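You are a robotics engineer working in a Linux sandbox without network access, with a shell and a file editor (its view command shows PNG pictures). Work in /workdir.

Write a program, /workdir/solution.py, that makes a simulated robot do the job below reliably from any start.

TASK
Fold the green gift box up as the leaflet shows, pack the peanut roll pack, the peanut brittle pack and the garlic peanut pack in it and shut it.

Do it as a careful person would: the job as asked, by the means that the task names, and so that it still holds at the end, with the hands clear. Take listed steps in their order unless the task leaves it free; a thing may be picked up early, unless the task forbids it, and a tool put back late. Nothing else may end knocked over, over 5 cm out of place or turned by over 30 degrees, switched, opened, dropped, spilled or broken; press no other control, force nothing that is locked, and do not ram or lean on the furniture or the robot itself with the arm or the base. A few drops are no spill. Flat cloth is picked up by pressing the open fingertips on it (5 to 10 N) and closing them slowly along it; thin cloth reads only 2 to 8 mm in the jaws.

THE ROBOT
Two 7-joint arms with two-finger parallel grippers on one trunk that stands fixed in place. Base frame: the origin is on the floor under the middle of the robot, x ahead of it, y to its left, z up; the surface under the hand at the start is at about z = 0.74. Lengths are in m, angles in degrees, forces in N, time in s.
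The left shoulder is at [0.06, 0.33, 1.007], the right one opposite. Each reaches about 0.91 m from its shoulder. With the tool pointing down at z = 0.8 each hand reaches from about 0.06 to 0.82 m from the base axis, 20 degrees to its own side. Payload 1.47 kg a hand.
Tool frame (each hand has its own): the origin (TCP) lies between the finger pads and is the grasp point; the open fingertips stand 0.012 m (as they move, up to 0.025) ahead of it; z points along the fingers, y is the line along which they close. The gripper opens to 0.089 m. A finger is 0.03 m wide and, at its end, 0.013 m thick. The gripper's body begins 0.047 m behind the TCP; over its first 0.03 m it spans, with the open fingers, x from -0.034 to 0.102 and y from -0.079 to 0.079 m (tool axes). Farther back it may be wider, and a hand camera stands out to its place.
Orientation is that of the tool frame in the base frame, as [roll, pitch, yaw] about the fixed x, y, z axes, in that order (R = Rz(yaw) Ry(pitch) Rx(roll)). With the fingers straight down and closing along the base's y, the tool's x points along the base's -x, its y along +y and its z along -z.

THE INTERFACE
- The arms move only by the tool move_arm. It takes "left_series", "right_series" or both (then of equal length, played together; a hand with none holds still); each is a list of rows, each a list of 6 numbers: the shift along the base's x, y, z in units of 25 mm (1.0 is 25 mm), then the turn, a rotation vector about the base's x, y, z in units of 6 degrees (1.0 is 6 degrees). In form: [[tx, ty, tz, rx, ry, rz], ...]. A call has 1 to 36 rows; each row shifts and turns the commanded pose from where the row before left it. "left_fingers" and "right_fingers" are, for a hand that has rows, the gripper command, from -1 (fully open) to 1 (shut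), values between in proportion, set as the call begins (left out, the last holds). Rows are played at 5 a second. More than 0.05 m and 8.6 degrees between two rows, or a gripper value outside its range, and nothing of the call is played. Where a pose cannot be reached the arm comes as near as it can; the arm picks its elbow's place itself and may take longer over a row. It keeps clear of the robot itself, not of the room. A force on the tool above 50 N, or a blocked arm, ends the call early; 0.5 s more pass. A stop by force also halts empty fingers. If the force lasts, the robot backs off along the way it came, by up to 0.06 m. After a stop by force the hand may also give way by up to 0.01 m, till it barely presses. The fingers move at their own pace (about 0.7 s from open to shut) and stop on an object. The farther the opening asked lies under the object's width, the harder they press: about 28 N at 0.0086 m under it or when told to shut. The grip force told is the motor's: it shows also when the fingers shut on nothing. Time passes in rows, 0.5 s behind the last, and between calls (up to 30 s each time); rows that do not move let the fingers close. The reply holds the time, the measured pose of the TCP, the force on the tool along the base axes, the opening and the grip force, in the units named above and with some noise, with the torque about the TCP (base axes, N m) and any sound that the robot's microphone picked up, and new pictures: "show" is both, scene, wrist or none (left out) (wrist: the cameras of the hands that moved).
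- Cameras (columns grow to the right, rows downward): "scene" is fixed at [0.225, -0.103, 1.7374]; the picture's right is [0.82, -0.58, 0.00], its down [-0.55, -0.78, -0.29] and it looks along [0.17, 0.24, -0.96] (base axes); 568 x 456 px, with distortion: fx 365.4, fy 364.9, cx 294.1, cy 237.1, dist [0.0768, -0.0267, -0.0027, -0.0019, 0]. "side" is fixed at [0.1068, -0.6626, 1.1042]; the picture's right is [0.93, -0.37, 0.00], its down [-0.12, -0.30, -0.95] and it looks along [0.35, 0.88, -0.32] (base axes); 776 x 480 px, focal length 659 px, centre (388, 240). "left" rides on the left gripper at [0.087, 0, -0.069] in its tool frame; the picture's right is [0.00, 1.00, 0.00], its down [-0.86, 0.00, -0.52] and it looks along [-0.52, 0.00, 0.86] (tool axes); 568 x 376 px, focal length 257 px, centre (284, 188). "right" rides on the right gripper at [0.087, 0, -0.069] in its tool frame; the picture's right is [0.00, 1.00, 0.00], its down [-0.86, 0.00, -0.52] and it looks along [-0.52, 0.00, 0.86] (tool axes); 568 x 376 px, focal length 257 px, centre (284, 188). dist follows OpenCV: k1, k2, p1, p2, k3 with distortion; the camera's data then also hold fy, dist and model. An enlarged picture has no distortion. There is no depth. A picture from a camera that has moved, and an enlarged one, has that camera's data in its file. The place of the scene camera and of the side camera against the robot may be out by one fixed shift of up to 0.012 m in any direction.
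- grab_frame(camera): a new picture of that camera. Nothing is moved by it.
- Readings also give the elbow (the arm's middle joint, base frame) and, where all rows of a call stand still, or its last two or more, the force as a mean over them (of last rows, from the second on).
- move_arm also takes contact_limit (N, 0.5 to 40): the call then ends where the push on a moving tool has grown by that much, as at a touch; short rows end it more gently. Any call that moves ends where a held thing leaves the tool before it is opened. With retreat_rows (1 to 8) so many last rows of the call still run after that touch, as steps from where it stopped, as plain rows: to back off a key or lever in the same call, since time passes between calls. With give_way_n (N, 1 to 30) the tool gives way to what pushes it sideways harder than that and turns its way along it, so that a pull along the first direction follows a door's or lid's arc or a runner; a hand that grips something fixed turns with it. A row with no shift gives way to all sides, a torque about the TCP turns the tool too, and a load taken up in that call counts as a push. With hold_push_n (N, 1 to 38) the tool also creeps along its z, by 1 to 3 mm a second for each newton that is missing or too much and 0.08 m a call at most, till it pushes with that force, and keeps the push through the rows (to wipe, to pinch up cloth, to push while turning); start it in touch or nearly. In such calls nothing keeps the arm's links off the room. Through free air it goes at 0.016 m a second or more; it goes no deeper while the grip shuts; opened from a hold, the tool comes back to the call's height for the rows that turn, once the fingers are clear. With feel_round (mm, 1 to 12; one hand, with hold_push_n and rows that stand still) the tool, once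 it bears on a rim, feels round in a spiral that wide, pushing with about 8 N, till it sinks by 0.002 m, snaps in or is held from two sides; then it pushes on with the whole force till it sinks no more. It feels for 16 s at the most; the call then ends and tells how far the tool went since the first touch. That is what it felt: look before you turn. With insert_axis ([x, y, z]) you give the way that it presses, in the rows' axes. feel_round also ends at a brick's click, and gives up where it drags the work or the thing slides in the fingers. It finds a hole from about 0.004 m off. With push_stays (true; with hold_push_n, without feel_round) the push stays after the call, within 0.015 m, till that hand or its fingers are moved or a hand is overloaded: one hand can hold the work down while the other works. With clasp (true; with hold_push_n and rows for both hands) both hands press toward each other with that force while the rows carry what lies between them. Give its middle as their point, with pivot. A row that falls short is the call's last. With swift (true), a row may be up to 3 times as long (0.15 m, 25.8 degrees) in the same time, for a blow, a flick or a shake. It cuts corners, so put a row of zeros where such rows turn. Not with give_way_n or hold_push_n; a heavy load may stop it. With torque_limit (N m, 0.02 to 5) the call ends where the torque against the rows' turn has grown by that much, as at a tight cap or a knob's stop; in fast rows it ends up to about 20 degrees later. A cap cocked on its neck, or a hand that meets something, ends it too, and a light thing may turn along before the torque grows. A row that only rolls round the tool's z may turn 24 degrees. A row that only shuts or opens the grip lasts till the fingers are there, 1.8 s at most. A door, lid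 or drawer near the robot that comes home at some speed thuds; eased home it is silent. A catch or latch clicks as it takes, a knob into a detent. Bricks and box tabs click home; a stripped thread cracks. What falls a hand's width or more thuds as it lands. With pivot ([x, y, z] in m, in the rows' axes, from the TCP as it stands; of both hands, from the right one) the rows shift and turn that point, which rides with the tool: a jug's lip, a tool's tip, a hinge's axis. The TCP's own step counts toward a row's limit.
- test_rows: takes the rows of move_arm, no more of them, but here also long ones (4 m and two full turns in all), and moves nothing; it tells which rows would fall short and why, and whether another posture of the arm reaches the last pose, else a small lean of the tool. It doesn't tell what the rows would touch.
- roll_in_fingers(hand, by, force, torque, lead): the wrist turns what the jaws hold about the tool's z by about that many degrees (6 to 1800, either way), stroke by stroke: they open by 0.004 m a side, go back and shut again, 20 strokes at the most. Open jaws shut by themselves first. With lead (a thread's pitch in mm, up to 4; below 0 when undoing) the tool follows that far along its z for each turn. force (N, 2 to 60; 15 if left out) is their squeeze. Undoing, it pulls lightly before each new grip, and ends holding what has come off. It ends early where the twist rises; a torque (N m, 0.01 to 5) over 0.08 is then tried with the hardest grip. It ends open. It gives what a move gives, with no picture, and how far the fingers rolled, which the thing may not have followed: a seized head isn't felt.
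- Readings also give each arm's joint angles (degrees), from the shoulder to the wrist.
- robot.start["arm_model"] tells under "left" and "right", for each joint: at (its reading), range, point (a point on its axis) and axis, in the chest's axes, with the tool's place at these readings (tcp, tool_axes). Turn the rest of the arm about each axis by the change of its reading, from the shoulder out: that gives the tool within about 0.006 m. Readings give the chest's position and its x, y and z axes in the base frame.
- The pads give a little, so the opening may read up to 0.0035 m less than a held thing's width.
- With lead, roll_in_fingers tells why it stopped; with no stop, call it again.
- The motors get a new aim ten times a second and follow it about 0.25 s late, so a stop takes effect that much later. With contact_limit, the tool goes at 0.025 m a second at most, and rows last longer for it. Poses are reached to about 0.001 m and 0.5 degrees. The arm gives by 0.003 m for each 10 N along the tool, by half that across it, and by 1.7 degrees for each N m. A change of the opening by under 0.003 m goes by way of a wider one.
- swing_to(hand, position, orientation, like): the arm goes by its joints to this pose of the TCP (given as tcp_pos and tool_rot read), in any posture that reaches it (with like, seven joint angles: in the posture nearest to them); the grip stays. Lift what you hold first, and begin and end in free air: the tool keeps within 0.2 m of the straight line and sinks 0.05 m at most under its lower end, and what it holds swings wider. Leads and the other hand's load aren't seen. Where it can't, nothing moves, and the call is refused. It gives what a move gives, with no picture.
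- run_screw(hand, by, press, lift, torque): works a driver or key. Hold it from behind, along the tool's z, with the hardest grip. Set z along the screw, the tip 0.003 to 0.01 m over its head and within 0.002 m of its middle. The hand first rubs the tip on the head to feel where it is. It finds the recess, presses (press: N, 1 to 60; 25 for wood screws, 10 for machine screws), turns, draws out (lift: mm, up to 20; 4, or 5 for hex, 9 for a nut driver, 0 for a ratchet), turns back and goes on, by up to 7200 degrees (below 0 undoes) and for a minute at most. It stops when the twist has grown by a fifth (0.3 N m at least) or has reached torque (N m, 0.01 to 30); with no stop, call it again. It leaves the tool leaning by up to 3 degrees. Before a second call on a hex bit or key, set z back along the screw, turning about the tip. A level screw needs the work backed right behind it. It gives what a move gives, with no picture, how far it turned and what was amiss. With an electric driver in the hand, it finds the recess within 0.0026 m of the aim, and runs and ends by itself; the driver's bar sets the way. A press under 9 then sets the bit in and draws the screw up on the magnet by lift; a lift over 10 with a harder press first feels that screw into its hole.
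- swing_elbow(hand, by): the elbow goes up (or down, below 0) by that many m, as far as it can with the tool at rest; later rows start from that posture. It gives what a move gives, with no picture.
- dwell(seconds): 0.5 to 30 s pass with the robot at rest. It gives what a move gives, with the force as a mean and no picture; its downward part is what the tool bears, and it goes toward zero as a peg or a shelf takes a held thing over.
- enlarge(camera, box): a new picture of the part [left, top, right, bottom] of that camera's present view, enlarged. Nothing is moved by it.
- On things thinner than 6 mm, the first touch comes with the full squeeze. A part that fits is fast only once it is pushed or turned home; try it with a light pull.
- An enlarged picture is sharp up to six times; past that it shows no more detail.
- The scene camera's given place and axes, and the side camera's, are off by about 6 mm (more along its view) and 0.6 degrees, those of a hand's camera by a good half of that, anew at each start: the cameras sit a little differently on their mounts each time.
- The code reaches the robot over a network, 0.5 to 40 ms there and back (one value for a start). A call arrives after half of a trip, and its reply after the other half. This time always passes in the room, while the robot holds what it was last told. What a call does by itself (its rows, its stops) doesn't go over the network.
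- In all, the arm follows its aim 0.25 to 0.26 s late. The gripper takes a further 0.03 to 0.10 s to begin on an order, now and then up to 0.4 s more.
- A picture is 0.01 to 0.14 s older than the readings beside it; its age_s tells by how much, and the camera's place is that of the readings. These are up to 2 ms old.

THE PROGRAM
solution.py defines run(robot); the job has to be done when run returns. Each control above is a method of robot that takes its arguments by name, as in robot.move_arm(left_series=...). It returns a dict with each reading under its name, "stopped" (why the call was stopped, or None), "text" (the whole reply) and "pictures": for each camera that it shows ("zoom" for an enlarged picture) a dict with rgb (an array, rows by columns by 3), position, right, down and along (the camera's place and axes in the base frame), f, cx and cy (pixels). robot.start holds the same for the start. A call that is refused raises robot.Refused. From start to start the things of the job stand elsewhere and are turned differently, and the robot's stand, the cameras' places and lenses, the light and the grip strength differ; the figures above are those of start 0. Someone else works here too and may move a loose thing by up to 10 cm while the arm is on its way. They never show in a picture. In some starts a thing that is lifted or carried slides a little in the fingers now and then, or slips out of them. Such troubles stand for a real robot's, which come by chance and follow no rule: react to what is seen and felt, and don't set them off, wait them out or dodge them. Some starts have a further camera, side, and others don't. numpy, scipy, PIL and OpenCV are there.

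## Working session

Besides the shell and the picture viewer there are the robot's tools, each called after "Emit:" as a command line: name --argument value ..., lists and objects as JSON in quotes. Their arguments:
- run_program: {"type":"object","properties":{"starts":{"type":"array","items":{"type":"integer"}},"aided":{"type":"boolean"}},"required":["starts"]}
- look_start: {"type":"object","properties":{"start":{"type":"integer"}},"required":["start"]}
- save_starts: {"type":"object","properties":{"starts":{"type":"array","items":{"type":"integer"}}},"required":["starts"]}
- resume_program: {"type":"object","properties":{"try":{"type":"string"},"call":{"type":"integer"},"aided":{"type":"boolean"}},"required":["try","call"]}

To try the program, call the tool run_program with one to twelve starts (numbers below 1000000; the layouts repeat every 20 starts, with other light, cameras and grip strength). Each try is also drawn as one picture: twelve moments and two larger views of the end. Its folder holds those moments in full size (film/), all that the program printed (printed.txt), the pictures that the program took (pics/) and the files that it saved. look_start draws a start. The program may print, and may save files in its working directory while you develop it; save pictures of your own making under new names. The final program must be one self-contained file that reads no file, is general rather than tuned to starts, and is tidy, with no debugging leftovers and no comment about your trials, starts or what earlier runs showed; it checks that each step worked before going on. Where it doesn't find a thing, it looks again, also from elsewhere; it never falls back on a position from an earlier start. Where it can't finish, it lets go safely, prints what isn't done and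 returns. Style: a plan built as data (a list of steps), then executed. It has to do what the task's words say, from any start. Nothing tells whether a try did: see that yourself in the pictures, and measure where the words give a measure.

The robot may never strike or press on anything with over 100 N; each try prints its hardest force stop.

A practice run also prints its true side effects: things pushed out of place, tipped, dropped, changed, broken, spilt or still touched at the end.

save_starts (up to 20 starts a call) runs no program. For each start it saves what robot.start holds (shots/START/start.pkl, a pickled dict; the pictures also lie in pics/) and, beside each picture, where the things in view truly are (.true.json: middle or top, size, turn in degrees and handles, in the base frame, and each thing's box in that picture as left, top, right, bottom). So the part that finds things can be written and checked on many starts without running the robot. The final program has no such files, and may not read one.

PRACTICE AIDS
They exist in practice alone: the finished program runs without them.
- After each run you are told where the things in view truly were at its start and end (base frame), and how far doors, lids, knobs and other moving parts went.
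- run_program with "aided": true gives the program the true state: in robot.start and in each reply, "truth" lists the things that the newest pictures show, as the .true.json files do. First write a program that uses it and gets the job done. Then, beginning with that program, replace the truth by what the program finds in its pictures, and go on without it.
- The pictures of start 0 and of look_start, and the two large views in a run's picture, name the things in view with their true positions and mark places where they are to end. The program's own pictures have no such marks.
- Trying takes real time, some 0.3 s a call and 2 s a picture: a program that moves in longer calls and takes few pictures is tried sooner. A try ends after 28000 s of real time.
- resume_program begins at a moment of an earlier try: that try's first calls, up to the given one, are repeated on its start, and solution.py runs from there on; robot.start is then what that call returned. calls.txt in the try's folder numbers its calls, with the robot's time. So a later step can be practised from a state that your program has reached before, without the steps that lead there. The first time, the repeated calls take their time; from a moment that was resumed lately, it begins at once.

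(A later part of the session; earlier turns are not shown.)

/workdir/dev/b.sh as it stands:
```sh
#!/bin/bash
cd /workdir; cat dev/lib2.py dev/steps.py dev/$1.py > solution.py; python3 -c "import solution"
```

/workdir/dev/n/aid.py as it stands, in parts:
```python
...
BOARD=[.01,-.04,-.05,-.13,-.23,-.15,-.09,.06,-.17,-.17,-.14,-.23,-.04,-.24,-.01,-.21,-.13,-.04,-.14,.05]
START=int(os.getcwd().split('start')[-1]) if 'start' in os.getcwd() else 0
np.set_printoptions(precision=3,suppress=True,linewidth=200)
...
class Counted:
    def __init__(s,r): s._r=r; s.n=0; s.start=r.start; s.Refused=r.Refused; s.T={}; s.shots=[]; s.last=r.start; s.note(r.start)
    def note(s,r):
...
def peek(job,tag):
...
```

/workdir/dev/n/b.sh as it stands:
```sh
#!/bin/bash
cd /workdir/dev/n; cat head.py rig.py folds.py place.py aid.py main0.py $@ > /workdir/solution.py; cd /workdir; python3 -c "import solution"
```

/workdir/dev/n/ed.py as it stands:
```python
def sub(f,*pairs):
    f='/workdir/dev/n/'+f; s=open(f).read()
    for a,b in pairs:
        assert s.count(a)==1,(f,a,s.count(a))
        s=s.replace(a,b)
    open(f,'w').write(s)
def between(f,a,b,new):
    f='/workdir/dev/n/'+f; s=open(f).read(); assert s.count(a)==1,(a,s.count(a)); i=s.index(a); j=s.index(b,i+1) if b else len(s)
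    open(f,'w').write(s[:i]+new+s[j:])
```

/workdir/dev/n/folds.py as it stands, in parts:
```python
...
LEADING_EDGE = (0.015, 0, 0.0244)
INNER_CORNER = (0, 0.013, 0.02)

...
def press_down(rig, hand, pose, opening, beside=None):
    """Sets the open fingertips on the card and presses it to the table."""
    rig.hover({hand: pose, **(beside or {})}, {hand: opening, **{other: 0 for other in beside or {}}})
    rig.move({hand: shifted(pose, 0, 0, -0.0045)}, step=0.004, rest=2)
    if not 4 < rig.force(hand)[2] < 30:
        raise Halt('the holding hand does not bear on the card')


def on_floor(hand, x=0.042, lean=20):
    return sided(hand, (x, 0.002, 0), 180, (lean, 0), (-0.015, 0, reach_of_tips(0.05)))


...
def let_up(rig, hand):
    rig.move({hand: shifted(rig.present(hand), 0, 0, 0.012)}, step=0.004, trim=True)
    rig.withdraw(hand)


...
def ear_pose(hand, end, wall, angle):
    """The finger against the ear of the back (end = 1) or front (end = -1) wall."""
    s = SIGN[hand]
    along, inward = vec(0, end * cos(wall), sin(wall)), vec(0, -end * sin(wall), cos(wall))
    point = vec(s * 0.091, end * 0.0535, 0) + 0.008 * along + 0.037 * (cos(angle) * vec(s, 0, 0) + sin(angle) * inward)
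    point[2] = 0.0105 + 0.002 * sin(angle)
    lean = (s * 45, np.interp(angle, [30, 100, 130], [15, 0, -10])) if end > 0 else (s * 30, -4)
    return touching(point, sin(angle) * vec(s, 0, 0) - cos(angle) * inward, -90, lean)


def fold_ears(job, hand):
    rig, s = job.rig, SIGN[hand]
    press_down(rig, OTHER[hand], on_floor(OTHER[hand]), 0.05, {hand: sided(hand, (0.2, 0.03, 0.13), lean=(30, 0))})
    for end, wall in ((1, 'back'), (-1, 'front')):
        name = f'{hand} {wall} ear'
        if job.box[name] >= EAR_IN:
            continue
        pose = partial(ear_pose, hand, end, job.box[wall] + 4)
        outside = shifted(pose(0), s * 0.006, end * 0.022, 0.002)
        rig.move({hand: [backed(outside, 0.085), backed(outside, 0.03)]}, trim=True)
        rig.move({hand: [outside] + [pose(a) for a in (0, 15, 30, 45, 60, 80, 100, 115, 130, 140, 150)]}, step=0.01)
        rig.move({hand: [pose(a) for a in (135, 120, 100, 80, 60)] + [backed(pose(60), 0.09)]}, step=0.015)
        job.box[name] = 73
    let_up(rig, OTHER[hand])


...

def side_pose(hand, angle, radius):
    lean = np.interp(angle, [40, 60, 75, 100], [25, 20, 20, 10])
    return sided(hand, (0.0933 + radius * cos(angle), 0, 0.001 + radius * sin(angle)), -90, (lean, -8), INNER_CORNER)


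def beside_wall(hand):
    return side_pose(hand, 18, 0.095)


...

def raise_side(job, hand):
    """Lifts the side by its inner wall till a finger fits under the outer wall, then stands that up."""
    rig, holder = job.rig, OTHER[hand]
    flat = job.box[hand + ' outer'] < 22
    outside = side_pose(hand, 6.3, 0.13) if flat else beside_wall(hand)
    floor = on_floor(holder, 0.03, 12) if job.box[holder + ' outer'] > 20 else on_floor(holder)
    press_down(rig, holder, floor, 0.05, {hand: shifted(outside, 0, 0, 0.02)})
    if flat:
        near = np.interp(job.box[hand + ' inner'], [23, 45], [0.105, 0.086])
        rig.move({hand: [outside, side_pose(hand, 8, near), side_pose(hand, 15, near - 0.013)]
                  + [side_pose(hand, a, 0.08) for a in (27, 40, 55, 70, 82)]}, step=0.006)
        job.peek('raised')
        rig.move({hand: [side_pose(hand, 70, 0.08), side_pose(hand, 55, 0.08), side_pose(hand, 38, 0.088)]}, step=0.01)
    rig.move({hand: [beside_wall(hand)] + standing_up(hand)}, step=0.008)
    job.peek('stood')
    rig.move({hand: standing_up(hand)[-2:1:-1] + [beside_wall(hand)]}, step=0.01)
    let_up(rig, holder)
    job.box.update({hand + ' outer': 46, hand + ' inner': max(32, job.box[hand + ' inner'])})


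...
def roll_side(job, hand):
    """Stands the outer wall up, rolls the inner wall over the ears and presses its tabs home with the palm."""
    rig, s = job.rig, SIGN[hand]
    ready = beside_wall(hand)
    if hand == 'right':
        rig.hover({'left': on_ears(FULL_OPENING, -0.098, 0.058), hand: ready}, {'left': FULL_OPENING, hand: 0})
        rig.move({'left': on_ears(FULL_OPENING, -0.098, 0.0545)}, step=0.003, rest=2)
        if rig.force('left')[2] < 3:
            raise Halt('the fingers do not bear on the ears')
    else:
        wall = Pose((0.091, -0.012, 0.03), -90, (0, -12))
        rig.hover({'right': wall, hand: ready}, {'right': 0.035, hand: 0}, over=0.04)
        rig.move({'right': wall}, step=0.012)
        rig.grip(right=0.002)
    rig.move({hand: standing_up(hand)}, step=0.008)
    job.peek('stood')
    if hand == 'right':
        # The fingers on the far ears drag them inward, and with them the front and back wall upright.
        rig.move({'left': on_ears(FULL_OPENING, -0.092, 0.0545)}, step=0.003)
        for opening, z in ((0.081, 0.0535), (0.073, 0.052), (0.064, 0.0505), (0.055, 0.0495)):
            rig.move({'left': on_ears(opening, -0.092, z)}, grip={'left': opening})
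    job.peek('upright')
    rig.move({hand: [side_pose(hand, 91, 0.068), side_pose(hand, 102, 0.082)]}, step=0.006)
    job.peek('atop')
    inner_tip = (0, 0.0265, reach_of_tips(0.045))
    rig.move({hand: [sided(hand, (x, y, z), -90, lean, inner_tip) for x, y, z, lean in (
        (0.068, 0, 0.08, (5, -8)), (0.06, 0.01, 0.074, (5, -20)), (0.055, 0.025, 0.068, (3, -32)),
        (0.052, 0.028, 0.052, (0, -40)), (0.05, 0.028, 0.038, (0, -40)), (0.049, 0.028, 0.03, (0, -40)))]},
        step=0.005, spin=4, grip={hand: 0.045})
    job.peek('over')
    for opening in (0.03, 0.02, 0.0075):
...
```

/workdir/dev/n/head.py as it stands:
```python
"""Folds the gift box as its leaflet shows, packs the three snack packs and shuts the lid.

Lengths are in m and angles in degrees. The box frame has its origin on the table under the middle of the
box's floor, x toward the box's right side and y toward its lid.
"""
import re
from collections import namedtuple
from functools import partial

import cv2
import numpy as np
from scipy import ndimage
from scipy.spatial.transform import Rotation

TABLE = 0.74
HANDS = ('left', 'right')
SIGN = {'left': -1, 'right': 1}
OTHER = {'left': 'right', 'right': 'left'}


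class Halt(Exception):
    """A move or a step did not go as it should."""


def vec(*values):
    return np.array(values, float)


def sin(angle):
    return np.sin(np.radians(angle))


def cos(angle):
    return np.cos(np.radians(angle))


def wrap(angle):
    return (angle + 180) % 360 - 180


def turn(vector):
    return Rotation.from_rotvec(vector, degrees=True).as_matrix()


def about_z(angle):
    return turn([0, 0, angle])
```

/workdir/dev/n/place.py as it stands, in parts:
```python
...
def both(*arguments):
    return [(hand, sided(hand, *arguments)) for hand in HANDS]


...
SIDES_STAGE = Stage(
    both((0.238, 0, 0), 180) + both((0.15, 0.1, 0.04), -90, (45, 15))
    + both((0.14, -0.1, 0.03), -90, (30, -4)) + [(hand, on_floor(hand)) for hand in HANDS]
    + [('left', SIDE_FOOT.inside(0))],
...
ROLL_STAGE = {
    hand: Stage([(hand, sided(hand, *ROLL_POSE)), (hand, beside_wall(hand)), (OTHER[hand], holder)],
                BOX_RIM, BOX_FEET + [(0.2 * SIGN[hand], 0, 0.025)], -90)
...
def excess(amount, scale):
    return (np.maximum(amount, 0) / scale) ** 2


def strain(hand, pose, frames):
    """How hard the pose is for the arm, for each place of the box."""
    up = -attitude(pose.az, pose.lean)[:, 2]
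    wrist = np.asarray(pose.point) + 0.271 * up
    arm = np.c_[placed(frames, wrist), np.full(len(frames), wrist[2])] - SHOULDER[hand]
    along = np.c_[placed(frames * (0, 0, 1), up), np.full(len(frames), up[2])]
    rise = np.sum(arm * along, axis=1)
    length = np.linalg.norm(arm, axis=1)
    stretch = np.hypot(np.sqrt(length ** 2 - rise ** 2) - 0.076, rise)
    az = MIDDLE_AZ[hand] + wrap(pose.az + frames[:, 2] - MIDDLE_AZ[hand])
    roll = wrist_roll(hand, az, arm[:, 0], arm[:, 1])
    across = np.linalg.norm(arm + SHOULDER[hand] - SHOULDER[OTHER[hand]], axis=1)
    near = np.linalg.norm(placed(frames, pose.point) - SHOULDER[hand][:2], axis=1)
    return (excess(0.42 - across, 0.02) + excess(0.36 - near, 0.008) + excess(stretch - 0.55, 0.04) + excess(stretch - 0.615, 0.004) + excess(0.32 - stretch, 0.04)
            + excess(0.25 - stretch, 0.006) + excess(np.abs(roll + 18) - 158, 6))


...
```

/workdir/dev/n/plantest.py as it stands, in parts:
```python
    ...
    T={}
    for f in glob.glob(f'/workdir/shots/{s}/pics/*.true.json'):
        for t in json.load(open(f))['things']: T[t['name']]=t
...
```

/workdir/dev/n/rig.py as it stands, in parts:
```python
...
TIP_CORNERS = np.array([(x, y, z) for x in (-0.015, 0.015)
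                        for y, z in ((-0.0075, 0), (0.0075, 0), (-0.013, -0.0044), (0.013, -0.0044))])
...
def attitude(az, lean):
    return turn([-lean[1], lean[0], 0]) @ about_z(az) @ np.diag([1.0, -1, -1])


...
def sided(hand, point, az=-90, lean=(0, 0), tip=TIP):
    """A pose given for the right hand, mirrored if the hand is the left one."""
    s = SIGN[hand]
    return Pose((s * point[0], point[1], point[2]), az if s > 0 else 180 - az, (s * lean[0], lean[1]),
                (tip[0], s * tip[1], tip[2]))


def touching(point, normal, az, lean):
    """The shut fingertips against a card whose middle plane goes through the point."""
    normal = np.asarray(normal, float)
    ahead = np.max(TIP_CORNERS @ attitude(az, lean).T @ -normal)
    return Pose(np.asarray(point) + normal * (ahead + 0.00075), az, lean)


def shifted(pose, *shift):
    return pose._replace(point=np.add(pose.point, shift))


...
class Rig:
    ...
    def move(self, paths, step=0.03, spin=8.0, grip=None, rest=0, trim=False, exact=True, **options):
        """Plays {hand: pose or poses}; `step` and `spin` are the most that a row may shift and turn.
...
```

```bash
cd /workdir/dev/n; python3 - <<'EOF'
from ed import *
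sub('place.py',("excess(np.abs(roll + 18) - 158, 6))","excess(-192 - roll, 8) + excess(roll - 140, 6))"))
EOF
python3 plantest.py; ./b.sh
```

```text
 0 (0.47 0.22   19) | 0(0.46 0.15  -40) c3 r0 | w(0.52 0.18  -90) c3 r0 | c1 r0 | c2 r0 | w(0.52 0.08  -85) c9 r3 3.0s
 1 (0.33 0.21 -109) | 2(0.44 0.11  -35) 0(0.43 0.12  -35) c4 r0 | w(0.52 0.18  -90) c3 r0 | w(0.51 0.13  -90) c0 r0 | c1 r0 | w(0.47 0.07  -70) c7 r0 3.3s
 2 (0.41 0.30  -94) | 0(0.45 0.20  -40) 0(0.45 0.19  -40) c7 r0 | w(0.51 0.30  -90) c23 r0 | w(0.53 0.23  -75) c1 r0 | w(0.56 0.14  -90) c0 r0 | c19 r0 3.0s
 3 (0.40 0.20  -76) | 2(0.42 -0.01    0) 0(0.41 0.11  -35) c7 r0 | w(0.50 0.11  -95) c3 r0 | w(0.49 0.09  -90) c0 r0 | c2 r0 | w(0.47 0.01  -80) c1 r0 3.1s
 4 (0.46 0.09 -110) | 2(0.45 0.09  -55) c0 r0 | w(0.54 0.07  -90) c2 r0 | c0 r0 | c0 r0 | w(0.50 0.00  -85) c0 r0 2.6s
 5 (0.47 0.12  -73) | 2(0.45 0.09  -55) c0 r0 | w(0.53 0.11  -90) c2 r0 | c0 r0 | c0 r0 | w(0.50 0.00  -85) c0 r0 2.5s
 6 (0.43 0.17  -49) | 0(0.46 0.11  -45) c0 r0 | w(0.53 0.11  -90) c2 r0 | c0 r0 | c0 r0 | w(0.53 0.00  -90) c0 r0 2.5s
 7 (0.41 0.18  -23) | 0(0.42 0.13  -30) c8 r0 | w(0.47 0.19 -105) w(0.51 0.21  -95) c9 r0 | w(0.46 0.17  -70) c1 r0 | w(0.47 0.07 -100) c2 r0 | w(0.46 0.06  -85) c18 r3 3.5s
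 8 (0.56 0.14  -26) | 0(0.47 0.11  -50) c0 r0 | w(0.54 0.06  -90) c2 r0 | c0 r0 | c0 r0 | w(0.50 0.00  -85) c0 r0 2.8s
 9 (0.54 0.12  -52) | 3(0.52 0.07  -50) 0(0.47 0.11  -50) c0 r0 | w(0.54 0.07  -90) c2 r0 | c0 r0 | c0 r0 | w(0.50 0.00  -85) c0 r0 2.6s
10 (0.40 0.12  -27) | 0(0.42 0.13  -40) c3 r0 | w(0.53 0.11  -90) c2 r0 | w(0.49 0.09  -90) c0 r0 | c2 r0 | w(0.50 0.01  -85) c0 r0 2.6s
11 (0.38 0.04  -56) | 0(0.45 0.11  -40) c1 r0 | w(0.54 0.06  -90) c2 r0 | c0 r0 | c0 r0 | w(0.50 0.00  -85) c0 r0 2.5s
12 (0.44 0.21   27) | 0(0.44 0.12  -35) c3 r0 | w(0.53 0.20  -85) c6 r0 | w(0.50 0.17  -80) c0 r0 | w(0.52 0.12  -90) c1 r0 | w(0.47 0.06  -70) c6 r0 2.9s
13 (0.38 -0.01 -121) | 2(0.35 0.03  -75) 0(0.42 0.13  -40) c3 r0 | w(0.53 0.11  -90) c2 r0 | w(0.49 0.11  -90) c0 r0 | c2 r0 | w(0.50 0.00  -85) c0 r0 3.0s
14 (0.39 0.30  -46) | 0(0.45 0.16  -40) c3 r0 | w(0.52 0.22  -85) c8 r0 | w(0.55 0.18  -90) c0 r0 | c1 r0 | w(0.52 0.12  -80) c15 r2 2.7s
15 (0.42 0.14  -35) | 0(0.45 0.11  -40) c1 r0 | w(0.54 0.06  -90) c2 r0 | c0 r0 | c0 r0 | w(0.50 0.00  -85) c0 r0 2.4s
16 (0.37 0.06  -79) | 2(0.44 0.09  -50) c1 r0 | w(0.54 0.06  -90) c2 r0 | c0 r0 | c0 r0 | w(0.50 0.00  -85) c0 r0 2.3s
17 (0.36 0.29  -78) | 0(0.46 0.25  -45) 0(0.46 0.22  -45) c19 r6 | w(0.49 0.32  -90) c23 r0 | w(0.56 0.18  -90) c0 r0 | c1 r0 | w(0.55 0.17  -90) c32 r1 3.2s
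18 (0.44 0.18 -114) | 2(0.46 0.15  -55) c2 r0 | w(0.52 0.19  -90) c4 r1 | c2 r0 | c2 r0 | w(0.54 0.06  -85) c2 r0 2.4s
19 (0.45 0.22  -35) | 0(0.45 0.20  -40) c10 r0 | w(0.51 0.29  -90) c18 r1 | w(0.57 0.23  -90) c0 r0 | c2 r0 | w(0.53 0.16  -90) c32 r0 2.4s
```

Emit:
run_program --starts '[5,8,19]' --aided true

```text
start 5: the program ran to its end; ended at 426 s after 235 calls; force stops 0; side effects: none; picture: runs/048_start5/film.png
truly, at the start (base frame, m): green gift box middle [0.468, 0.118, 0.741], turned -73.0 degrees; peanut roll pack middle [0.457, -0.369, 0.754], turned -22.0 degrees; green gift box inside top [0.472, 0.119, 0.742], turned -73.0 degrees; peanut brittle pack middle [0.491, -0.294, 0.754], turned -25.0 degrees; garlic peanut pack middle [0.524, -0.219, 0.754], turned -28.0 degrees; green gift box front wall middle [0.39, 0.095, 0.741], turned to 0.0 degrees (shut 90.0, open 0.0); green gift box left outer wall middle [0.433, 0.235, 0.741], turned to -0.0 degrees (shut 90.0, open 0.0); green gift box back wall middle [0.547, 0.141, 0.741], turned to -0.0 degrees (shut 90.0, open 0.0); green gift box left front ear middle [0.358, 0.205, 0.741], turned to -0.0 degrees (shut 90.0, open 0.0); green gift box left wall top middle [0.424, 0.265, 0.741], turned to 0.0 degrees (shut 90.0, open 0.0); green gift box left back ear middle [0.512, 0.251, 0.741], turned to 0.0 degrees (shut 90.0, open 0.0); green gift box right outer wall middle [0.503, 0.001, 0.741], turned to -0.0 degrees (shut 90.0, open 0.0); green gift box right front ear middle [0.423, -0.014, 0.741], turned to -0.0 degrees (shut 90.0, open 0.0); green gift box left inner wall middle [0.416, 0.294, 0.741], turned to 0.0 degrees (shut 90.0, open 0.0); snack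 tray middle [0.491, -0.294, 0.746], turned -24.0 degrees; green gift box right back ear middle [0.577, 0.031, 0.741], turned to 0.0 degrees (shut 90.0, open 0.0)
truly, at the end (base frame, m): green gift box middle [0.537, 0.048, 0.772], turned -81.0 degrees; peanut roll pack middle [0.457, -0.369, 0.754], turned -22.0 degrees; green gift box inside top [0.541, 0.049, 0.771], turned -81.0 degrees; peanut brittle pack middle [0.491, -0.294, 0.754], turned -25.0 degrees; garlic peanut pack middle [0.524, -0.219, 0.754], turned -28.0 degrees; green gift box right front ear middle [0.538, -0.05, 0.823], turned to 74.0 degrees (shut 90.0, open 0.0); green gift box left front ear middle [0.509, 0.142, 0.823], turned to 75.2 degrees (shut 90.0, open 0.0); green gift box left inner wall middle [0.541, 0.217, 0.812], turned to 24.9 degrees (shut 90.0, open 0.0); green gift box front wall middle [0.503, 0.043, 0.831], turned to 71.3 degrees (shut 90.0, open 0.0); green gift box left wall top middle [0.531, 0.196, 0.794], turned to -0.6 degrees (shut 90.0, open 0.0); green gift box left outer wall middle [0.527, 0.167, 0.783], turned to 26.4 degrees (shut 90.0, open 0.0); green gift box right outer wall middle [0.556, -0.072, 0.773], turned to 0.3 degrees (shut 90.0, open 0.0); green gift box right wall top middle [0.56, -0.103, 0.773], turned to 0.9 degrees (shut 90.0, open 0.0); green gift box right inner wall middle [0.566, -0.133, 0.774], turned to 0.9 degrees (shut 90.0, open 0.0); green gift box left back ear middle [0.583, 0.154, 0.771], turned to 72.7 degrees (shut 90.0, open 0.0); green gift box right back ear middle [0.612, -0.039, 0.771], turned to 73.7 degrees (shut 90.0, open 0.0)
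truly, parts that move: green gift box front wall turns from 90 (shut) to 0 (open) degrees: 0 at the start, 0 to 148.6 on the way, 71.3 at the end; green gift box left outer wall turns from 90 (shut) to 0 (open) degrees: -0 at the start, -0.2 to 72.5 on the way, 26.4 at the end; green gift box back wall turns from 90 (shut) to 0 (open) degrees: -0 at the start, -0.2 to 148.7 on the way, 60.4 at the end; green gift box left front ear turns from 90 (shut) to 0 (open) degrees: -0 at the start, -9.1 to 150.6 on the way, 75.2 at the end; green gift box left wall top turns from 90 (shut) to 0 (open) degrees: 0 at the start, -1.2 to 11.4 on the way, -0.6 at the end; green gift box left back ear turns from 90 (shut) to 0 (open) degrees: 0 at the start, -10.7 to 146.2 on the way, 72.7 at the end; green gift box right outer wall turns from 90 (shut) to 0 (open) degrees: -0 at the start, -1.8 to 3.6 on the way, 0.3 at the end; green gift box right front ear turns from 90 (shut) to 0 (open) degrees: -0 at the start, -9.1 to 149.5 on the way, 74 at the end
   carry 2 [  0.45   0.09 -55.  ]
 > 26 place A  | off -0.0 -0.0 yaw -0.3 | F [-1  0  0] [ 1  0 -1]
  . 36 arc60 front=55 | F [-0.1 12.3  0.4] [ -0.9 -11.3  12.8] [ 25.1 271.    0.1] [ 27.3 -82.3  46.8]
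 > 49 front front=75 | off 1.2 -0.0 yaw 0.5 | F [0 0 1] [ 0  0 -1]
  . 62 arc60 front=92 tuck=68 | F [-0.   3.1  1.2] [-1.2 -3.9  1.8] [ 28.6 239.   39.8] [ 27.8 -51.7   0.1]
 > 75 tuck up front=75 | off 0.4 8.7 yaw 0.9 | F [0 0 1] [-1  0  0]
 > 99 swing back=64 front=75 tuck=7 | off 0.2 1.6 yaw -0.3 | F [0 0 0] [0 0 0]
 > 118 back back=76 front=75 tuck=6 | off -0.4 -2.7 yaw 0.9 | F [-1  0  1] [0 0 0]
   carry None [  0.53   0.11 -90.  ]
 > 132 place B back=71 tuck=6 | off 0.4 0.5 yaw 0.0 | F [-1  0  0] [0 0 0]
 > 149 left ears back=68 LBE=74 LFE=76 tuck=6 | off -0.5 1.0 yaw 0.0 | F [ 0  0 -1] [0 0 0]
 > 167 right ears back=66 LBE=74 LFE=76 RBE=75 RFE=75 tuck=6 | off 0.0 0.8 yaw -1.0 | F [0 0 0] [ 0  0 -1]
  . 177 arc60 LBE=74 LFE=76 LI=57 LT=3 RBE=75 RFE=75 | F [-6.2 -2.   8.5] [6.6 0.1 5. ] [-184.     3.1   46.2] [210.2   0.8  -0. ]
 > 185 left flap back=66 LBE=74 LFE=76 LI=25 RBE=75 RFE=75 tuck=6 | off -0.9 -0.3 yaw 0.0 | F [1 0 0] [0 0 0]
 > 191 raised back=65 front=71 LBE=75 LFE=78 LI=53 LO=61 LT=11 RBE=75 RFE=75 | off 3.0 1.5 yaw 0.0 | F [-1 -1  1] [ 2 -1  9]
 > 195 stood back=65 front=70 LBE=80 LFE=81 LI=25 LO=70 RBE=75 RFE=75 | off 16.6 2.7 yaw 0.2 | F [-4 -1  8] [ 5 -1  8]
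 > 204 left side front=70 LBE=73 LFE=75 LI=24 LO=26 RBE=74 RFE=74 | off 25.6 -2.5 yaw 4.9 z 41 tilt 50 | F [0 0 0] [1 0 0]
 > 210 stood back=60 front=74 LBE=78 LFE=82 LI=24 LO=69 RBE=74 RFE=74 | off 18.5 46.9 yaw 1.9 | F [-3  0  7] [2 1 7]
 > 219 left side back=60 front=74 LBE=74 LFE=76 LI=26 LO=24 RBE=74 RFE=74 tuck=6 | off 17.8 48.0 yaw 1.2 | F [-1  0  1] [0 0 0]
 > 225 stood back=60 front=71 LBE=80 LFE=83 LI=24 LO=72 RBE=74 RFE=74 | off 15.2 2.5 yaw -0.1 | F [-3  2  8] [ 3 -1  8]
 > 235 left side front=71 LBE=73 LFE=75 LI=25 LO=26 RBE=74 RFE=74 | off 18.7 -40.3 yaw 3.5 z 31 tilt 36 | F [1 0 0] [ 0 -1 -1]
GIVE UP left side 235

start 8: the program ran to its end; ended at 440 s after 237 calls; force stops 0; side effects: none; picture: runs/048_start8/film.png
truly, at the start (base frame, m): green gift box middle [0.563, 0.14, 0.741], turned -26.0 degrees; peanut roll pack middle [0.61, -0.249, 0.754], turned 152.0 degrees; green gift box inside top [0.564, 0.144, 0.742], turned -26.0 degrees; peanut brittle pack middle [0.569, -0.32, 0.754], turned 149.0 degrees; garlic peanut pack middle [0.527, -0.391, 0.754], turned 146.0 degrees; green gift box left front ear middle [0.425, 0.118, 0.741], turned to -0.0 degrees (shut 90.0, open 0.0); green gift box left outer wall middle [0.453, 0.194, 0.741], turned to -0.0 degrees (shut 90.0, open 0.0); green gift box left wall top middle [0.426, 0.207, 0.741], turned to 0.0 degrees (shut 90.0, open 0.0); green gift box left inner wall middle [0.398, 0.221, 0.741], turned to 0.0 degrees (shut 90.0, open 0.0); green gift box front wall middle [0.527, 0.067, 0.741], turned to 0.0 degrees (shut 90.0, open 0.0); green gift box left back ear middle [0.496, 0.263, 0.741], turned to 0.0 degrees (shut 90.0, open 0.0); snack tray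 middle [0.569, -0.32, 0.746], turned 150.0 degrees; green gift box back wall middle [0.599, 0.214, 0.741], turned to -0.0 degrees (shut 90.0, open 0.0); green gift box left lid wing middle [0.54, 0.334, 0.741], turned to 0.0 degrees (shut 90.0, open 0.0); green gift box right front ear middle [0.63, 0.017, 0.741], turned to -0.0 degrees (shut 90.0, open 0.0); green gift box lid middle [0.635, 0.286, 0.741], turned to -0.0 degrees (shut 90.0, open 0.0)
truly, at the end (base frame, m): green gift box middle [0.604, 0.038, 0.741], turned -74.0 degrees; peanut roll pack middle [0.61, -0.25, 0.754], turned 152.0 degrees; green gift box inside top [0.607, 0.039, 0.742], turned -74.0 degrees; peanut brittle pack middle [0.568, -0.321, 0.754], turned 149.0 degrees; garlic peanut pack middle [0.527, -0.391, 0.754], turned 146.0 degrees; green gift box left inner wall middle [0.557, 0.199, 0.788], turned to 22.2 degrees (shut 90.0, open 0.0); green gift box left front ear middle [0.53, 0.118, 0.776], turned to 73.5 degrees (shut 90.0, open 0.0); green gift box left lid wing middle [0.679, 0.17, 0.837], turned to -0.0 degrees (shut 90.0, open 0.0); green gift box right front ear middle [0.584, -0.069, 0.776], turned to 73.6 degrees (shut 90.0, open 0.0); green gift box left wall top middle [0.563, 0.179, 0.767], turned to 0.0 degrees (shut 90.0, open 0.0); green gift box front wall middle [0.538, 0.019, 0.765], turned to 59.0 degrees (shut 90.0, open 0.0); green gift box left back ear middle [0.622, 0.145, 0.775], turned to 73.4 degrees (shut 90.0, open 0.0); green gift box left outer wall middle [0.571, 0.152, 0.753], turned to 25.4 degrees (shut 90.0, open 0.0); green gift box tuck flap middle [0.744, 0.078, 0.904], turned to 5.6 degrees (shut 90.0, open 0.0); green gift box lid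 middle [0.708, 0.068, 0.836], turned to -1.2 degrees (shut 90.0, open 0.0); green gift box right lid wing middle [0.738, -0.034, 0.837], turned to 0.1 degrees (shut 90.0, open 0.0)
truly, parts that move: green gift box left front ear turns from 90 (shut) to 0 (open) degrees: -0 at the start, -9.7 to 148.1 on the way, 73.5 at the end; green gift box left outer wall turns from 90 (shut) to 0 (open) degrees: -0 at the start, -0.2 to 73 on the way, 25.4 at the end; green gift box left wall top turns from 90 (shut) to 0 (open) degrees: 0 at the start, -3.7 to 10 on the way, 0 at the end; green gift box left inner wall turns from 90 (shut) to 0 (open) degrees: 0 at the start, 0 to 54.6 on the way, 22.2 at the end; green gift box front wall turns from 90 (shut) to 0 (open) degrees: 0 at the start, 0 to 148.8 on the way, 59 at the end; green gift box left back ear turns from 90 (shut) to 0 (open) degrees: 0 at the start, -9.3 to 148.8 on the way, 73.4 at the end; green gift box back wall turns from 90 (shut) to 0 (open) degrees: -0 at the start, -0.1 to 147.9 on the way, 61.1 at the end; green gift box left lid wing turns from 90 (shut) to 0 (open) degrees: 0 at the start, 0 to 0.1 on the way, -0 at the end
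   carry 0 [  0.47   0.11 -50.  ]
 > 26 place A  | off -0.9 1.1 yaw -0.2 | F [ 0  0 -1] [-1  0  0]
  . 37 arc60 front=61 | F [-0.4  6.1  2.4] [ 0.4 -3.7  1.8] [ 24.6 267.5  -0.1] [ 27.6 -81.4  42.9]
 > 50 front front=76 | off -0.5 -1.2 yaw -0.1 | F [ 1  0 -1] [-1  0  1]
  . 61 arc60 front=93 tuck=60 | F [-1.4  5.8  6.2] [ 0.3 -8.8  6.3] [ 26.3 243.2  43. ] [ 27.3 -53.4  -0.2]
 > 74 tuck up front=76 | off -1.2 8.8 yaw 0.2 | F [0 1 0] [0 0 0]
 > 98 swing back=64 front=75 tuck=7 | off -0.7 1.9 yaw -0.0 | F [ 0  0 -1] [-1  0 -1]
 > 117 back back=75 front=75 tuck=6 | off -0.0 -3.6 yaw 0.8 | F [0 0 0] [ 0 -1  0]
   carry None [  0.54   0.06 -90.  ]
 > 131 place B back=72 tuck=6 | off -0.1 0.5 yaw 0.0 | F [0 1 0] [0 0 1]
 > 148 left ears back=66 LBE=74 LFE=75 tuck=6 | off 0.3 -0.5 yaw 0.0 | F [0 0 0] [0 0 0]
 > 166 right ears back=64 LBE=74 LFE=74 RBE=75 RFE=75 tuck=6 | off 1.0 0.5 yaw 0.0 | F [0 1 0] [0 0 0]
  . 176 arc60 LBE=74 LFE=74 LI=55 LT=4 RBE=75 RFE=75 | F [-6.2 -2.4  8.7] [ 7.  -0.8  5.8] [-185.3    1.    45.4] [210.3   0.6   0.1]
 > 184 left flap back=64 LBE=74 LFE=74 LI=24 RBE=75 RFE=75 tuck=6 | off -0.1 0.5 yaw 0.0 | F [0 0 0] [0 1 0]
 > 190 raised back=63 front=70 LBE=78 LFE=80 LI=45 LO=68 LT=10 RBE=75 RFE=75 | off 1.4 0.8 yaw -0.1 | F [-1  0  2] [ 2 -1  9]
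 > 194 stood back=63 front=69 LBE=81 LFE=82 LI=22 LO=73 RBE=75 RFE=75 | off 14.8 2.6 yaw -0.2 | F [-3  0 10] [3 0 8]
 > 203 left side back=63 front=69 LBE=74 LFE=74 LI=13 LO=18 LT=-4 RFE=74 tuck=6 | off -24.2 -46.9 yaw 1.5 z 189 tilt 64 | F [-1  0  0] [ 1  0 -1]
 > 209 raised back=61 front=77 LBE=74 LFE=75 LI=21 LO=14 RBE=74 RFE=74 | off 27.4 98.4 yaw 23.7 | F [0 0 0] [-2 -5 20]
 > 213 stood back=61 front=76 LBE=74 LFE=75 LI=35 LO=36 LT=4 RBE=74 RFE=74 | off 27.6 99.2 yaw 23.9 | F [0 0 0] [-1 -6 20]
 > 222 left side back=61 front=59 LBE=74 LFE=74 LI=26 LO=22 RBE=74 RFE=74 tuck=6 | off 32.1 136.0 yaw 13.3 | F [-1  0  0] [ 0  0 -1]
 > 228 stood back=61 front=59 LBE=79 LFE=78 LI=23 LO=71 RBE=74 RFE=74 | off 18.7 1.5 yaw 0.2 | F [-4  0  8] [4 0 8]
 > 237 left side back=60 front=59 LBE=73 LFE=74 LI=22 LO=25 RFE=74 tuck=6 | off 9.4 -30.6 yaw 1.2 | F [0 1 0] [1 0 0]
GIVE UP left side 237

start 19: the program ran to its end; ended at 308 s after 174 calls; force stops 0; side effects: none; picture: runs/048_start19/film.png
truly, at the start (base frame, m): green gift box middle [0.452, 0.217, 0.741], turned -35.0 degrees; peanut roll pack middle [0.449, -0.182, 0.754], turned -17.0 degrees; green gift box inside top [0.454, 0.22, 0.742], turned -35.0 degrees; peanut brittle pack middle [0.476, -0.105, 0.754], turned -20.0 degrees; garlic peanut pack middle [0.502, -0.027, 0.754], turned -23.0 degrees; green gift box back wall middle [0.499, 0.284, 0.741], turned to -0.0 degrees (shut 90.0, open 0.0); green gift box lid middle [0.545, 0.351, 0.741], turned to -0.0 degrees (shut 90.0, open 0.0); green gift box left back ear middle [0.404, 0.348, 0.741], turned to 0.0 degrees (shut 90.0, open 0.0); green gift box left lid wing middle [0.458, 0.412, 0.741], turned to 0.0 degrees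 (shut 90.0, open 0.0); green gift box left outer wall middle [0.352, 0.286, 0.741], turned to -0.0 degrees (shut 90.0, open 0.0); green gift box tuck flap middle [0.589, 0.415, 0.741], turned to -0.0 degrees (shut 90.0, open 0.0); green gift box right back ear middle [0.592, 0.218, 0.741], turned to 0.0 degrees (shut 90.0, open 0.0); snack tray middle [0.476, -0.105, 0.746], turned -19.0 degrees; green gift box right lid wing middle [0.633, 0.292, 0.741], turned to 0.0 degrees (shut 90.0, open 0.0); green gift box left wall top middle [0.326, 0.303, 0.741], turned to 0.0 degrees (shut 90.0, open 0.0); green gift box left inner wall middle [0.301, 0.321, 0.741], turned to 0.0 degrees (shut 90.0, open 0.0)
truly, at the end (base frame, m): green gift box middle [0.513, 0.291, 0.741], turned -90.0 degrees; peanut roll pack middle [0.449, -0.182, 0.754], turned -17.0 degrees; green gift box inside top [0.517, 0.291, 0.742], turned -90.0 degrees; peanut brittle pack middle [0.476, -0.105, 0.754], turned -20.0 degrees; garlic peanut pack middle [0.502, -0.027, 0.754], turned -23.0 degrees; green gift box tuck flap middle [0.625, 0.291, 0.919], turned to 6.5 degrees (shut 90.0, open 0.0); green gift box left lid wing middle [0.603, 0.397, 0.846], turned to 0.1 degrees (shut 90.0, open 0.0); green gift box lid middle [0.602, 0.291, 0.844], turned to 0.8 degrees (shut 90.0, open 0.0); green gift box right lid wing middle [0.602, 0.184, 0.846], turned to 0.2 degrees (shut 90.0, open 0.0); green gift box front wall middle [0.452, 0.291, 0.768], turned to 75.0 degrees (shut 90.0, open 0.0); green gift box left front ear middle [0.452, 0.406, 0.767], turned to -1.5 degrees (shut 90.0, open 0.0); green gift box back wall middle [0.576, 0.291, 0.768], turned to 70.3 degrees (shut 90.0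, open 0.0); green gift box left back ear middle [0.576, 0.405, 0.766], turned to -1.1 degrees (shut 90.0, open 0.0); green gift box right front ear middle [0.451, 0.177, 0.767], turned to -1.5 degrees (shut 90.0, open 0.0); green gift box right inner wall middle [0.512, 0.108, 0.741], turned to 0.0 degrees (shut 90.0, open 0.0); green gift box left outer wall middle [0.513, 0.413, 0.741], turned to 0.0 degrees (shut 90.0, open 0.0)
truly, parts that move: green gift box back wall turns from 90 (shut) to 0 (open) degrees: -0 at the start, -0.1 to 149.1 on the way, 70.3 at the end; green gift box lid turns from 90 (shut) to 0 (open) degrees: -0 at the start, -0.1 to 7.3 on the way, 0.8 at the end; green gift box left back ear turns from 90 (shut) to 0 (open) degrees: 0 at the start, -11.6 to 0.1 on the way, -1.1 at the end; green gift box left lid wing turns from 90 (shut) to 0 (open) degrees: 0 at the start, 0 to 0.1 on the way, 0.1 at the end; green gift box left outer wall turns from 90 (shut) to 0 (open) degrees: -0 at the start, -0 to 0.2 on the way, 0 at the end; green gift box tuck flap turns from 90 (shut) to 0 (open) degrees: -0 at the start, -30.6 to 125.8 on the way, 6.5 at the end; green gift box right back ear turns from 90 (shut) to 0 (open) degrees: 0 at the start, -11.7 to 0 on the way, -1.1 at the end; green gift box right lid wing turns from 90 (shut) to 0 (open) degrees: 0 at the start, 0 to 0.2 on the way, 0.2 at the end
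   carry 0 [  0.45   0.2  -40.  ]
 > 28 place A  | off -1.1 0.4 yaw -0.0 | F [0 0 1] [0 0 0]
  . 37 arc60 front=65 | F [-0.2  3.4  1.7] [ 0.6 -3.   0.9] [ 28.2 264.8  -0.1] [ 27.9 -80.7  41.5]
 > 50 front front=76 | off 1.3 -1.5 yaw 0.0 | F [1 0 0] [0 0 0]
  . 61 arc60 front=93 LFE=-2 RFE=-2 tuck=60 | F [-2.4  7.   7. ] [ 1.4 -8.6  5.4] [ 25.6 243.4  45.2] [ 28.6 -52.2   0.1]
 > 73 tuck up front=76 tuck=62 | off -1.7 9.3 yaw 0.8 | F [ 1 -1  1] [0 1 0]
 > 97 swing back=66 front=76 tuck=7 | off 0.9 3.0 yaw -0.8 | F [1 1 0] [0 0 0]
 > 115 back back=77 front=76 tuck=6 | off 0.5 -6.1 yaw 1.7 | F [0 1 0] [ 0  0 -1]
   carry None [  0.51   0.29 -90.  ]
 > 129 place B back=70 front=75 tuck=6 | off -1.2 1.7 yaw -0.1 | F [0 1 0] [0 0 0]
   !! 133 left hand out of reach, approached as far as the arm can: row 4 (row 4: joint 7 at its end (1 is at the shoulder); short by 0.019 m and 3.0 degrees)
  HALT left ears a pose is out of reach [-195.  100.   76.] [26.  3.  5.] [0. 0. 0.] [2. 0. 8.] [ -48.  105.  136.   44.  -89.  126. -176.] [ 24.  69.  45.  64. -38.  46. -27.]
 > 135 halt back=70 front=75 | off -0.9 0.9 yaw -0.1 | F [0 0 0] [2 0 8]
 > 144 left ears back=70 front=75 tuck=6 | off -0.3 0.6 yaw -0.4 | F [0 0 0] [0 0 0]
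   !! 148 left hand out of reach, approached as far as the arm can: row 4 (row 4: joint 7 at its end (1 is at the shoulder); short by 0.018 m and 3.0 degrees)
  HALT left ears a pose is out of reach [-192.  100.   78.] [27.  3.  5.] [ 1. -0.  0.] [ 1. -2.  7.] [ -48.  104.  135.   43.  -88.  126. -176.] [ 24.  68.  45.  65. -36.  45. -27.]
 > 150 halt back=70 front=75 | off 0.1 0.1 yaw 0.1 | F [1 0 0] [ 1 -2  7]
 > 159 left ears back=70 front=75 tuck=6 | off 0.2 0.1 yaw 0.3 | F [0 0 0] [-1  1  0]
   !! 163 left hand out of reach, approached as far as the arm can: row 4 (row 4: joint 7 at its end (1 is at the shoulder); short by 0.018 m and 3.0 degrees)
  HALT left ears a pose is out of reach [-195.  100.   75.] [27.  3.  5.] [-0.  0.  1.] [ 1. -1.  7.] [ -48.  105.  136.   43.  -90.  126. -176.] [ 24.  68.  43.  65. -35.  45. -27.]
 > 165 halt back=70 front=75 | off -0.2 0.3 yaw -0.3 | F [0 0 1] [ 1 -1  7]
 > 174 left ears back=70 front=75 tuck=6 | off 0.2 0.3 yaw 0.1 | F [0 1 0] [-1  0  0]
GIVE UP left ears 174
```

```bash
cd /workdir/dev/n; cat > /tmp/e1.py <<'EOF'
from ed import *
between('folds.py','def side_pose','def raise_side','''def side_pose(hand, angle, radius, lean, az=-115):
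    return sided(hand, (0.0933 + radius * cos(angle), -0.015, 0.001 + radius * sin(angle)), az, (lean, -8), INNER_CORNER)


def standing_up(hand, az=-115):
    """Under the outer wall and up with it; the hand leans far enough for the inner wall to pass its body."""
    return [side_pose(hand, angle, radius, 42, az) for angle, radius in
            ((15, 0.095), (30, 0.05), (45, 0.046), (60, 0.046), (75, 0.047), (89, 0.048))]


''')
between('folds.py','    outside = side_pose(hand, 6.3','    let_up(rig, holder)\n    job.box.update({hand + \' outer\': 46','''    upward = standing_up(hand)
    outside = side_pose(hand, 6.3, 0.13, 25) if flat else upward[0]
    floor = on_floor(holder, 0.03, 12) if job.box[holder + ' outer'] > 20 else on_floor(holder)
    press_down(rig, holder, floor, 0.05, {hand: shifted(outside, 0, 0, 0.02)})
    if flat:
        near = np.interp(job.box[hand + ' inner'], [23, 45], [0.105, 0.086])
        rig.move({hand: [outside, side_pose(hand, 8, near, 25), side_pose(hand, 15, near - 0.013, 25)]
                  + [side_pose(hand, a, 0.08, lean) for a, lean in ((27, 25), (40, 25), (55, 28), (72, 35))]}, step=0.006)
        job.peek('raised')
        rig.move({hand: [side_pose(hand, 72, 0.06, 42)] + upward[-2:]}, step=0.006)
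    else:
        rig.move({hand: upward}, step=0.008)
    job.peek('stood')
    rig.move({hand: upward[-2::-1]}, step=0.01)
''')
sub('folds.py',
("INNER_CORNER = (0, 0.013, 0.02)","INNER_CORNER = (0.015, 0.013, 0.02)"),
("    ready = beside_wall(hand)\n","    ready = standing_up(hand, -90)[0]\n"),
("rig.move({hand: standing_up(hand)}, step=0.008)\n    job.peek('stood')\n    if hand","rig.move({hand: standing_up(hand, -90)}, step=0.008)\n    job.peek('stood')\n    if hand"),
("[side_pose(hand, 91, 0.068), side_pose(hand, 102, 0.082)]","[side_pose(hand, 91, 0.068, 30, -90), side_pose(hand, 102, 0.082, 10, -90)]"),
("""    point[2] = 0.0105 + 0.002 * sin(angle)
    lean = (s * 45, np.interp(angle, [30, 100, 130], [15, 0, -10])) if end > 0 else (s * 30, -4)
    return touching(point, sin(angle) * vec(s, 0, 0) - cos(angle) * inward, -90, lean)
""","""    az, lean = -90 - 25 * s, (s * 45, np.interp(angle, [30, 100, 130], [15, 0, -10])) if end > 0 else (s * 30, -4)
    point[2] = 0.002 + 0.002 * sin(angle) - np.min(TIP_CORNERS @ attitude(az, lean)[2])
    return touching(point, sin(angle) * vec(s, 0, 0) - cos(angle) * inward, az, lean)
"""),
("{hand: sided(hand, (0.2, 0.03, 0.13), lean=(30, 0))}","{hand: sided(hand, (0.2, 0.03, 0.13), -115, (30, 0))}"),
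)
sub('place.py',("both((0.15, 0.1, 0.04), -90, (45, 15))\n    + both((0.14, -0.1, 0.03), -90, (30, -4))","both((0.15, 0.1, 0.04), -115, (45, 15))\n    + both((0.14, -0.1, 0.03), -115, (30, -4)) + both((0.19, 0, 0.02), -115, (42, -8))"),
("(hand, beside_wall(hand))","(hand, standing_up(hand, -90)[0])"),("excess(-192 - roll, 8)","excess(-182 - roll, 6)"))
EOF
PYTHONPATH=. python3 /tmp/e1.py; sed -n '/^def raise_side/,/^def on_ears/p' folds.py; python3 plantest.py | sed -n '1,3p;8p;18p;20p'; cat > /tmp/r.py <<'EOF'
FIRST='left side'; RESUME={'front':70,'back':64,'left inner':24}
EOF
./b.sh /tmp/r.py; sed -n '180,186p' /workdir/runs/048_start8/calls.txt | cut -c1-150
```

```text
def raise_side(job, hand):
    """Lifts the side by its inner wall till a finger fits under the outer wall, then stands that up."""
    rig, holder = job.rig, OTHER[hand]
    flat = job.box[hand + ' outer'] < 22
    upward = standing_up(hand)
    outside = side_pose(hand, 6.3, 0.13, 25) if flat else upward[0]
    floor = on_floor(holder, 0.03, 12) if job.box[holder + ' outer'] > 20 else on_floor(holder)
    press_down(rig, holder, floor, 0.05, {hand: shifted(outside, 0, 0, 0.02)})
    if flat:
        near = np.interp(job.box[hand + ' inner'], [23, 45], [0.105, 0.086])
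        rig.move({hand: [outside, side_pose(hand, 8, near, 25), side_pose(hand, 15, near - 0.013, 25)]
                  + [side_pose(hand, a, 0.08, lean) for a, lean in ((27, 25), (40, 25), (55, 28), (72, 35))]}, step=0.006)
        job.peek('raised')
        rig.move({hand: [side_pose(hand, 72, 0.06, 42)] + upward[-2:]}, step=0.006)
    else:
        rig.move({hand: upward}, step=0.008)
    job.peek('stood')
    rig.move({hand: upward[-2::-1]}, step=0.01)
    let_up(rig, holder)
    job.box.update({hand + ' outer': 46, hand + ' inner': max(32, job.box[hand + ' inner'])})


def on_ears(opening, x, z):
 0 (0.47 0.22   19) | 0(0.46 0.15  -40) c3 r0 | w(0.52 0.18  -90) c2 r0 | c1 r0 | w(0.54 0.13  -75) c2 r0 | w(0.52 0.08  -85) c9 r3 2.3s
 1 (0.33 0.21 -109) | 2(0.44 0.11  -35) 0(0.43 0.12  -35) c4 r0 | w(0.52 0.18  -90) c2 r0 | w(0.51 0.13  -90) c0 r0 | w(0.49 0.09  -80) c6 r0 | w(0.48 0.08  -75) c8 r0 2.0s
 2 (0.41 0.30  -94) | 0(0.45 0.20  -40) 0(0.45 0.19  -40) c7 r0 | w(0.51 0.30  -90) c17 r0 | w(0.53 0.23  -75) c1 r0 | w(0.53 0.14  -75) c4 r1 | w(0.55 0.14  -85) c18 r0 1.9s
 7 (0.41 0.18  -23) | 0(0.42 0.13  -30) c8 r0 | w(0.47 0.19 -105) w(0.51 0.21  -95) c4 r0 | w(0.46 0.17  -70) c1 r0 | w(0.46 0.06  -90) c9 r1 | w(0.46 0.06  -85) c19 r3 1.7s
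17 (0.36 0.29  -78) | 0(0.46 0.25  -45) 0(0.46 0.22  -45) c19 r6 | w(0.49 0.32  -90) c18 r0 | w(0.56 0.18  -90) c0 r0 | w(0.53 0.19  -70) c6 r0 | w(0.54 0.18  -85) c36 r0 3.5s
19 (0.45 0.22  -35) | 0(0.45 0.20  -40) c10 r0 | w(0.51 0.29  -90) c12 r1 | w(0.57 0.23  -90) c0 r0 | w(0.54 0.17  -75) c5 r0 | w(0.52 0.16  -85) c36 r3 2.7s
180 350.1 s move_arm
181 350.1 s grab_frame
182 350.2 s grab_frame
183 350.2 s enlarge
184 350.3 s grab_frame
185 353.0 s move_arm
186 355.1 s move_arm
```

Emit:
resume_program --try "048_start8" --call 184 --aided true

```text
start 8: the program crashed; ended at 347 s after 3 calls; force stops 0; side effects: none; picture: runs/049_start8/film.png
truly, at the start (base frame, m): green gift box middle [0.563, 0.14, 0.741], turned -26.0 degrees; peanut roll pack middle [0.61, -0.249, 0.754], turned 152.0 degrees; green gift box inside top [0.564, 0.144, 0.742], turned -26.0 degrees; peanut brittle pack middle [0.569, -0.32, 0.754], turned 149.0 degrees; garlic peanut pack middle [0.527, -0.391, 0.754], turned 146.0 degrees; green gift box left front ear middle [0.425, 0.118, 0.741], turned to -0.0 degrees (shut 90.0, open 0.0); green gift box left outer wall middle [0.453, 0.194, 0.741], turned to -0.0 degrees (shut 90.0, open 0.0); green gift box left wall top middle [0.426, 0.207, 0.741], turned to 0.0 degrees (shut 90.0, open 0.0); green gift box left inner wall middle [0.398, 0.221, 0.741], turned to 0.0 degrees (shut 90.0, open 0.0); green gift box front wall middle [0.527, 0.067, 0.741], turned to 0.0 degrees (shut 90.0, open 0.0); green gift box left back ear middle [0.496, 0.263, 0.741], turned to 0.0 degrees (shut 90.0, open 0.0); snack tray middle [0.569, -0.32, 0.746], turned 150.0 degrees; green gift box back wall middle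 [0.599, 0.214, 0.741], turned to -0.0 degrees (shut 90.0, open 0.0); green gift box left lid wing middle [0.54, 0.334, 0.741], turned to 0.0 degrees (shut 90.0, open 0.0); green gift box right front ear middle [0.63, 0.017, 0.741], turned to -0.0 degrees (shut 90.0, open 0.0); green gift box lid middle [0.635, 0.286, 0.741], turned to -0.0 degrees (shut 90.0, open 0.0)
truly, at the end (base frame, m): green gift box middle [0.542, 0.059, 0.741], turned -90.0 degrees; peanut roll pack middle [0.61, -0.249, 0.754], turned 152.0 degrees; green gift box inside top [0.546, 0.059, 0.742], turned -90.0 degrees; peanut brittle pack middle [0.569, -0.32, 0.754], turned 149.0 degrees; garlic peanut pack middle [0.527, -0.391, 0.754], turned 146.0 degrees; green gift box left lid wing middle [0.641, 0.166, 0.842], turned to 0.1 degrees (shut 90.0, open 0.0); green gift box right lid wing middle [0.641, -0.047, 0.842], turned to 0.1 degrees (shut 90.0, open 0.0); green gift box tuck flap middle [0.67, 0.059, 0.912], turned to 6.3 degrees (shut 90.0, open 0.0); green gift box left front ear middle [0.501, 0.156, 0.774], turned to 76.1 degrees (shut 90.0, open 0.0); green gift box right front ear middle [0.501, -0.038, 0.774], turned to 73.8 degrees (shut 90.0, open 0.0); green gift box left back ear middle [0.586, 0.156, 0.775], turned to 74.6 degrees (shut 90.0, open 0.0); green gift box lid middle [0.641, 0.059, 0.841], turned to 0.7 degrees (shut 90.0, open 0.0); green gift box right back ear middle [0.586, -0.038, 0.775], turned to 74.7 degrees (shut 90.0, open 0.0); green gift box left inner wall middle [0.542, 0.24, 0.753], turned to 25.2 degrees (shut 90.0, open 0.0); green gift box left wall top middle [0.542, 0.212, 0.741], turned to 0.5 degrees (shut 90.0, open 0.0); green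 gift box left outer wall middle [0.542, 0.181, 0.741], turned to -0.0 degrees (shut 90.0, open 0.0)
truly, parts that move: green gift box left front ear turns from 90 (shut) to 0 (open) degrees: -0 at the start, -9.2 to 150.7 on the way, 76.1 at the end; green gift box left outer wall turns from 90 (shut) to 0 (open) degrees: -0 at the start, -0.2 to 0.4 on the way, -0 at the end; green gift box left wall top turns from 90 (shut) to 0 (open) degrees: 0 at the start, 0 to 9 on the way, 0.5 at the end; green gift box left inner wall turns from 90 (shut) to 0 (open) degrees: 0 at the start, 0 to 56.9 on the way, 25.2 at the end; green gift box front wall turns from 90 (shut) to 0 (open) degrees: 0 at the start, 0 to 148.6 on the way, 70.4 at the end; green gift box left back ear turns from 90 (shut) to 0 (open) degrees: 0 at the start, -9.1 to 148.4 on the way, 74.6 at the end; green gift box back wall turns from 90 (shut) to 0 (open) degrees: -0 at the start, -0 to 147.8 on the way, 65.2 at the end; green gift box left lid wing turns from 90 (shut) to 0 (open) degrees: 0 at the start, 0 to 0.1 on the way, 0.1 at the end
Traceback (most recent call last):
  File "solution.py", line 1107, in run
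    job.true_room(); rig.frame = truth_state(R.T, WORLD)[0]; job.box.update(RESUME); job.look('resume')
    ~~~~~~~~~~~~~^^
  File "solution.py", line 1021, in true_room
    t = self.rig.robot.tray; tray = (*t['centre'][:2], t['yaw']); s = START % 20
                                      ~^^^^^^^^^^
TypeError: 'function' object is not subscriptable
```

```bash
cd /workdir/dev/n; python3 - <<'EOF'
import json,glob
from ed import *
TR={16:(.48,-.29,-96),17:(.46,-.08,-5),19:(.48,-.1,-19),4:(.46,-.26,90),9:(.68,-.28,0),13:(.44,-.31,105),18:(.52,-.14,80)}
out=[]
for s in range(20):
    T={}
    for f in glob.glob(f'/workdir/shots/{s}/pics/*.true.json'):
        for t in json.load(open(f))['things']: T[t['name']]=t
    tr=T.get('snack tray'); out.append((*tr['centre'][:2],tr['yaw']) if tr else TR[s])
sub('aid.py',("START=int(","TRAYS=%r\nSTART=int("%out),("s.shots=[];","s.shots=[]; s.tray=dict(centre=TRAYS[START%20][:2],yaw=TRAYS[START%20][2]);"))
EOF
./b.sh /tmp/r.py
```

```text
(no output)
```

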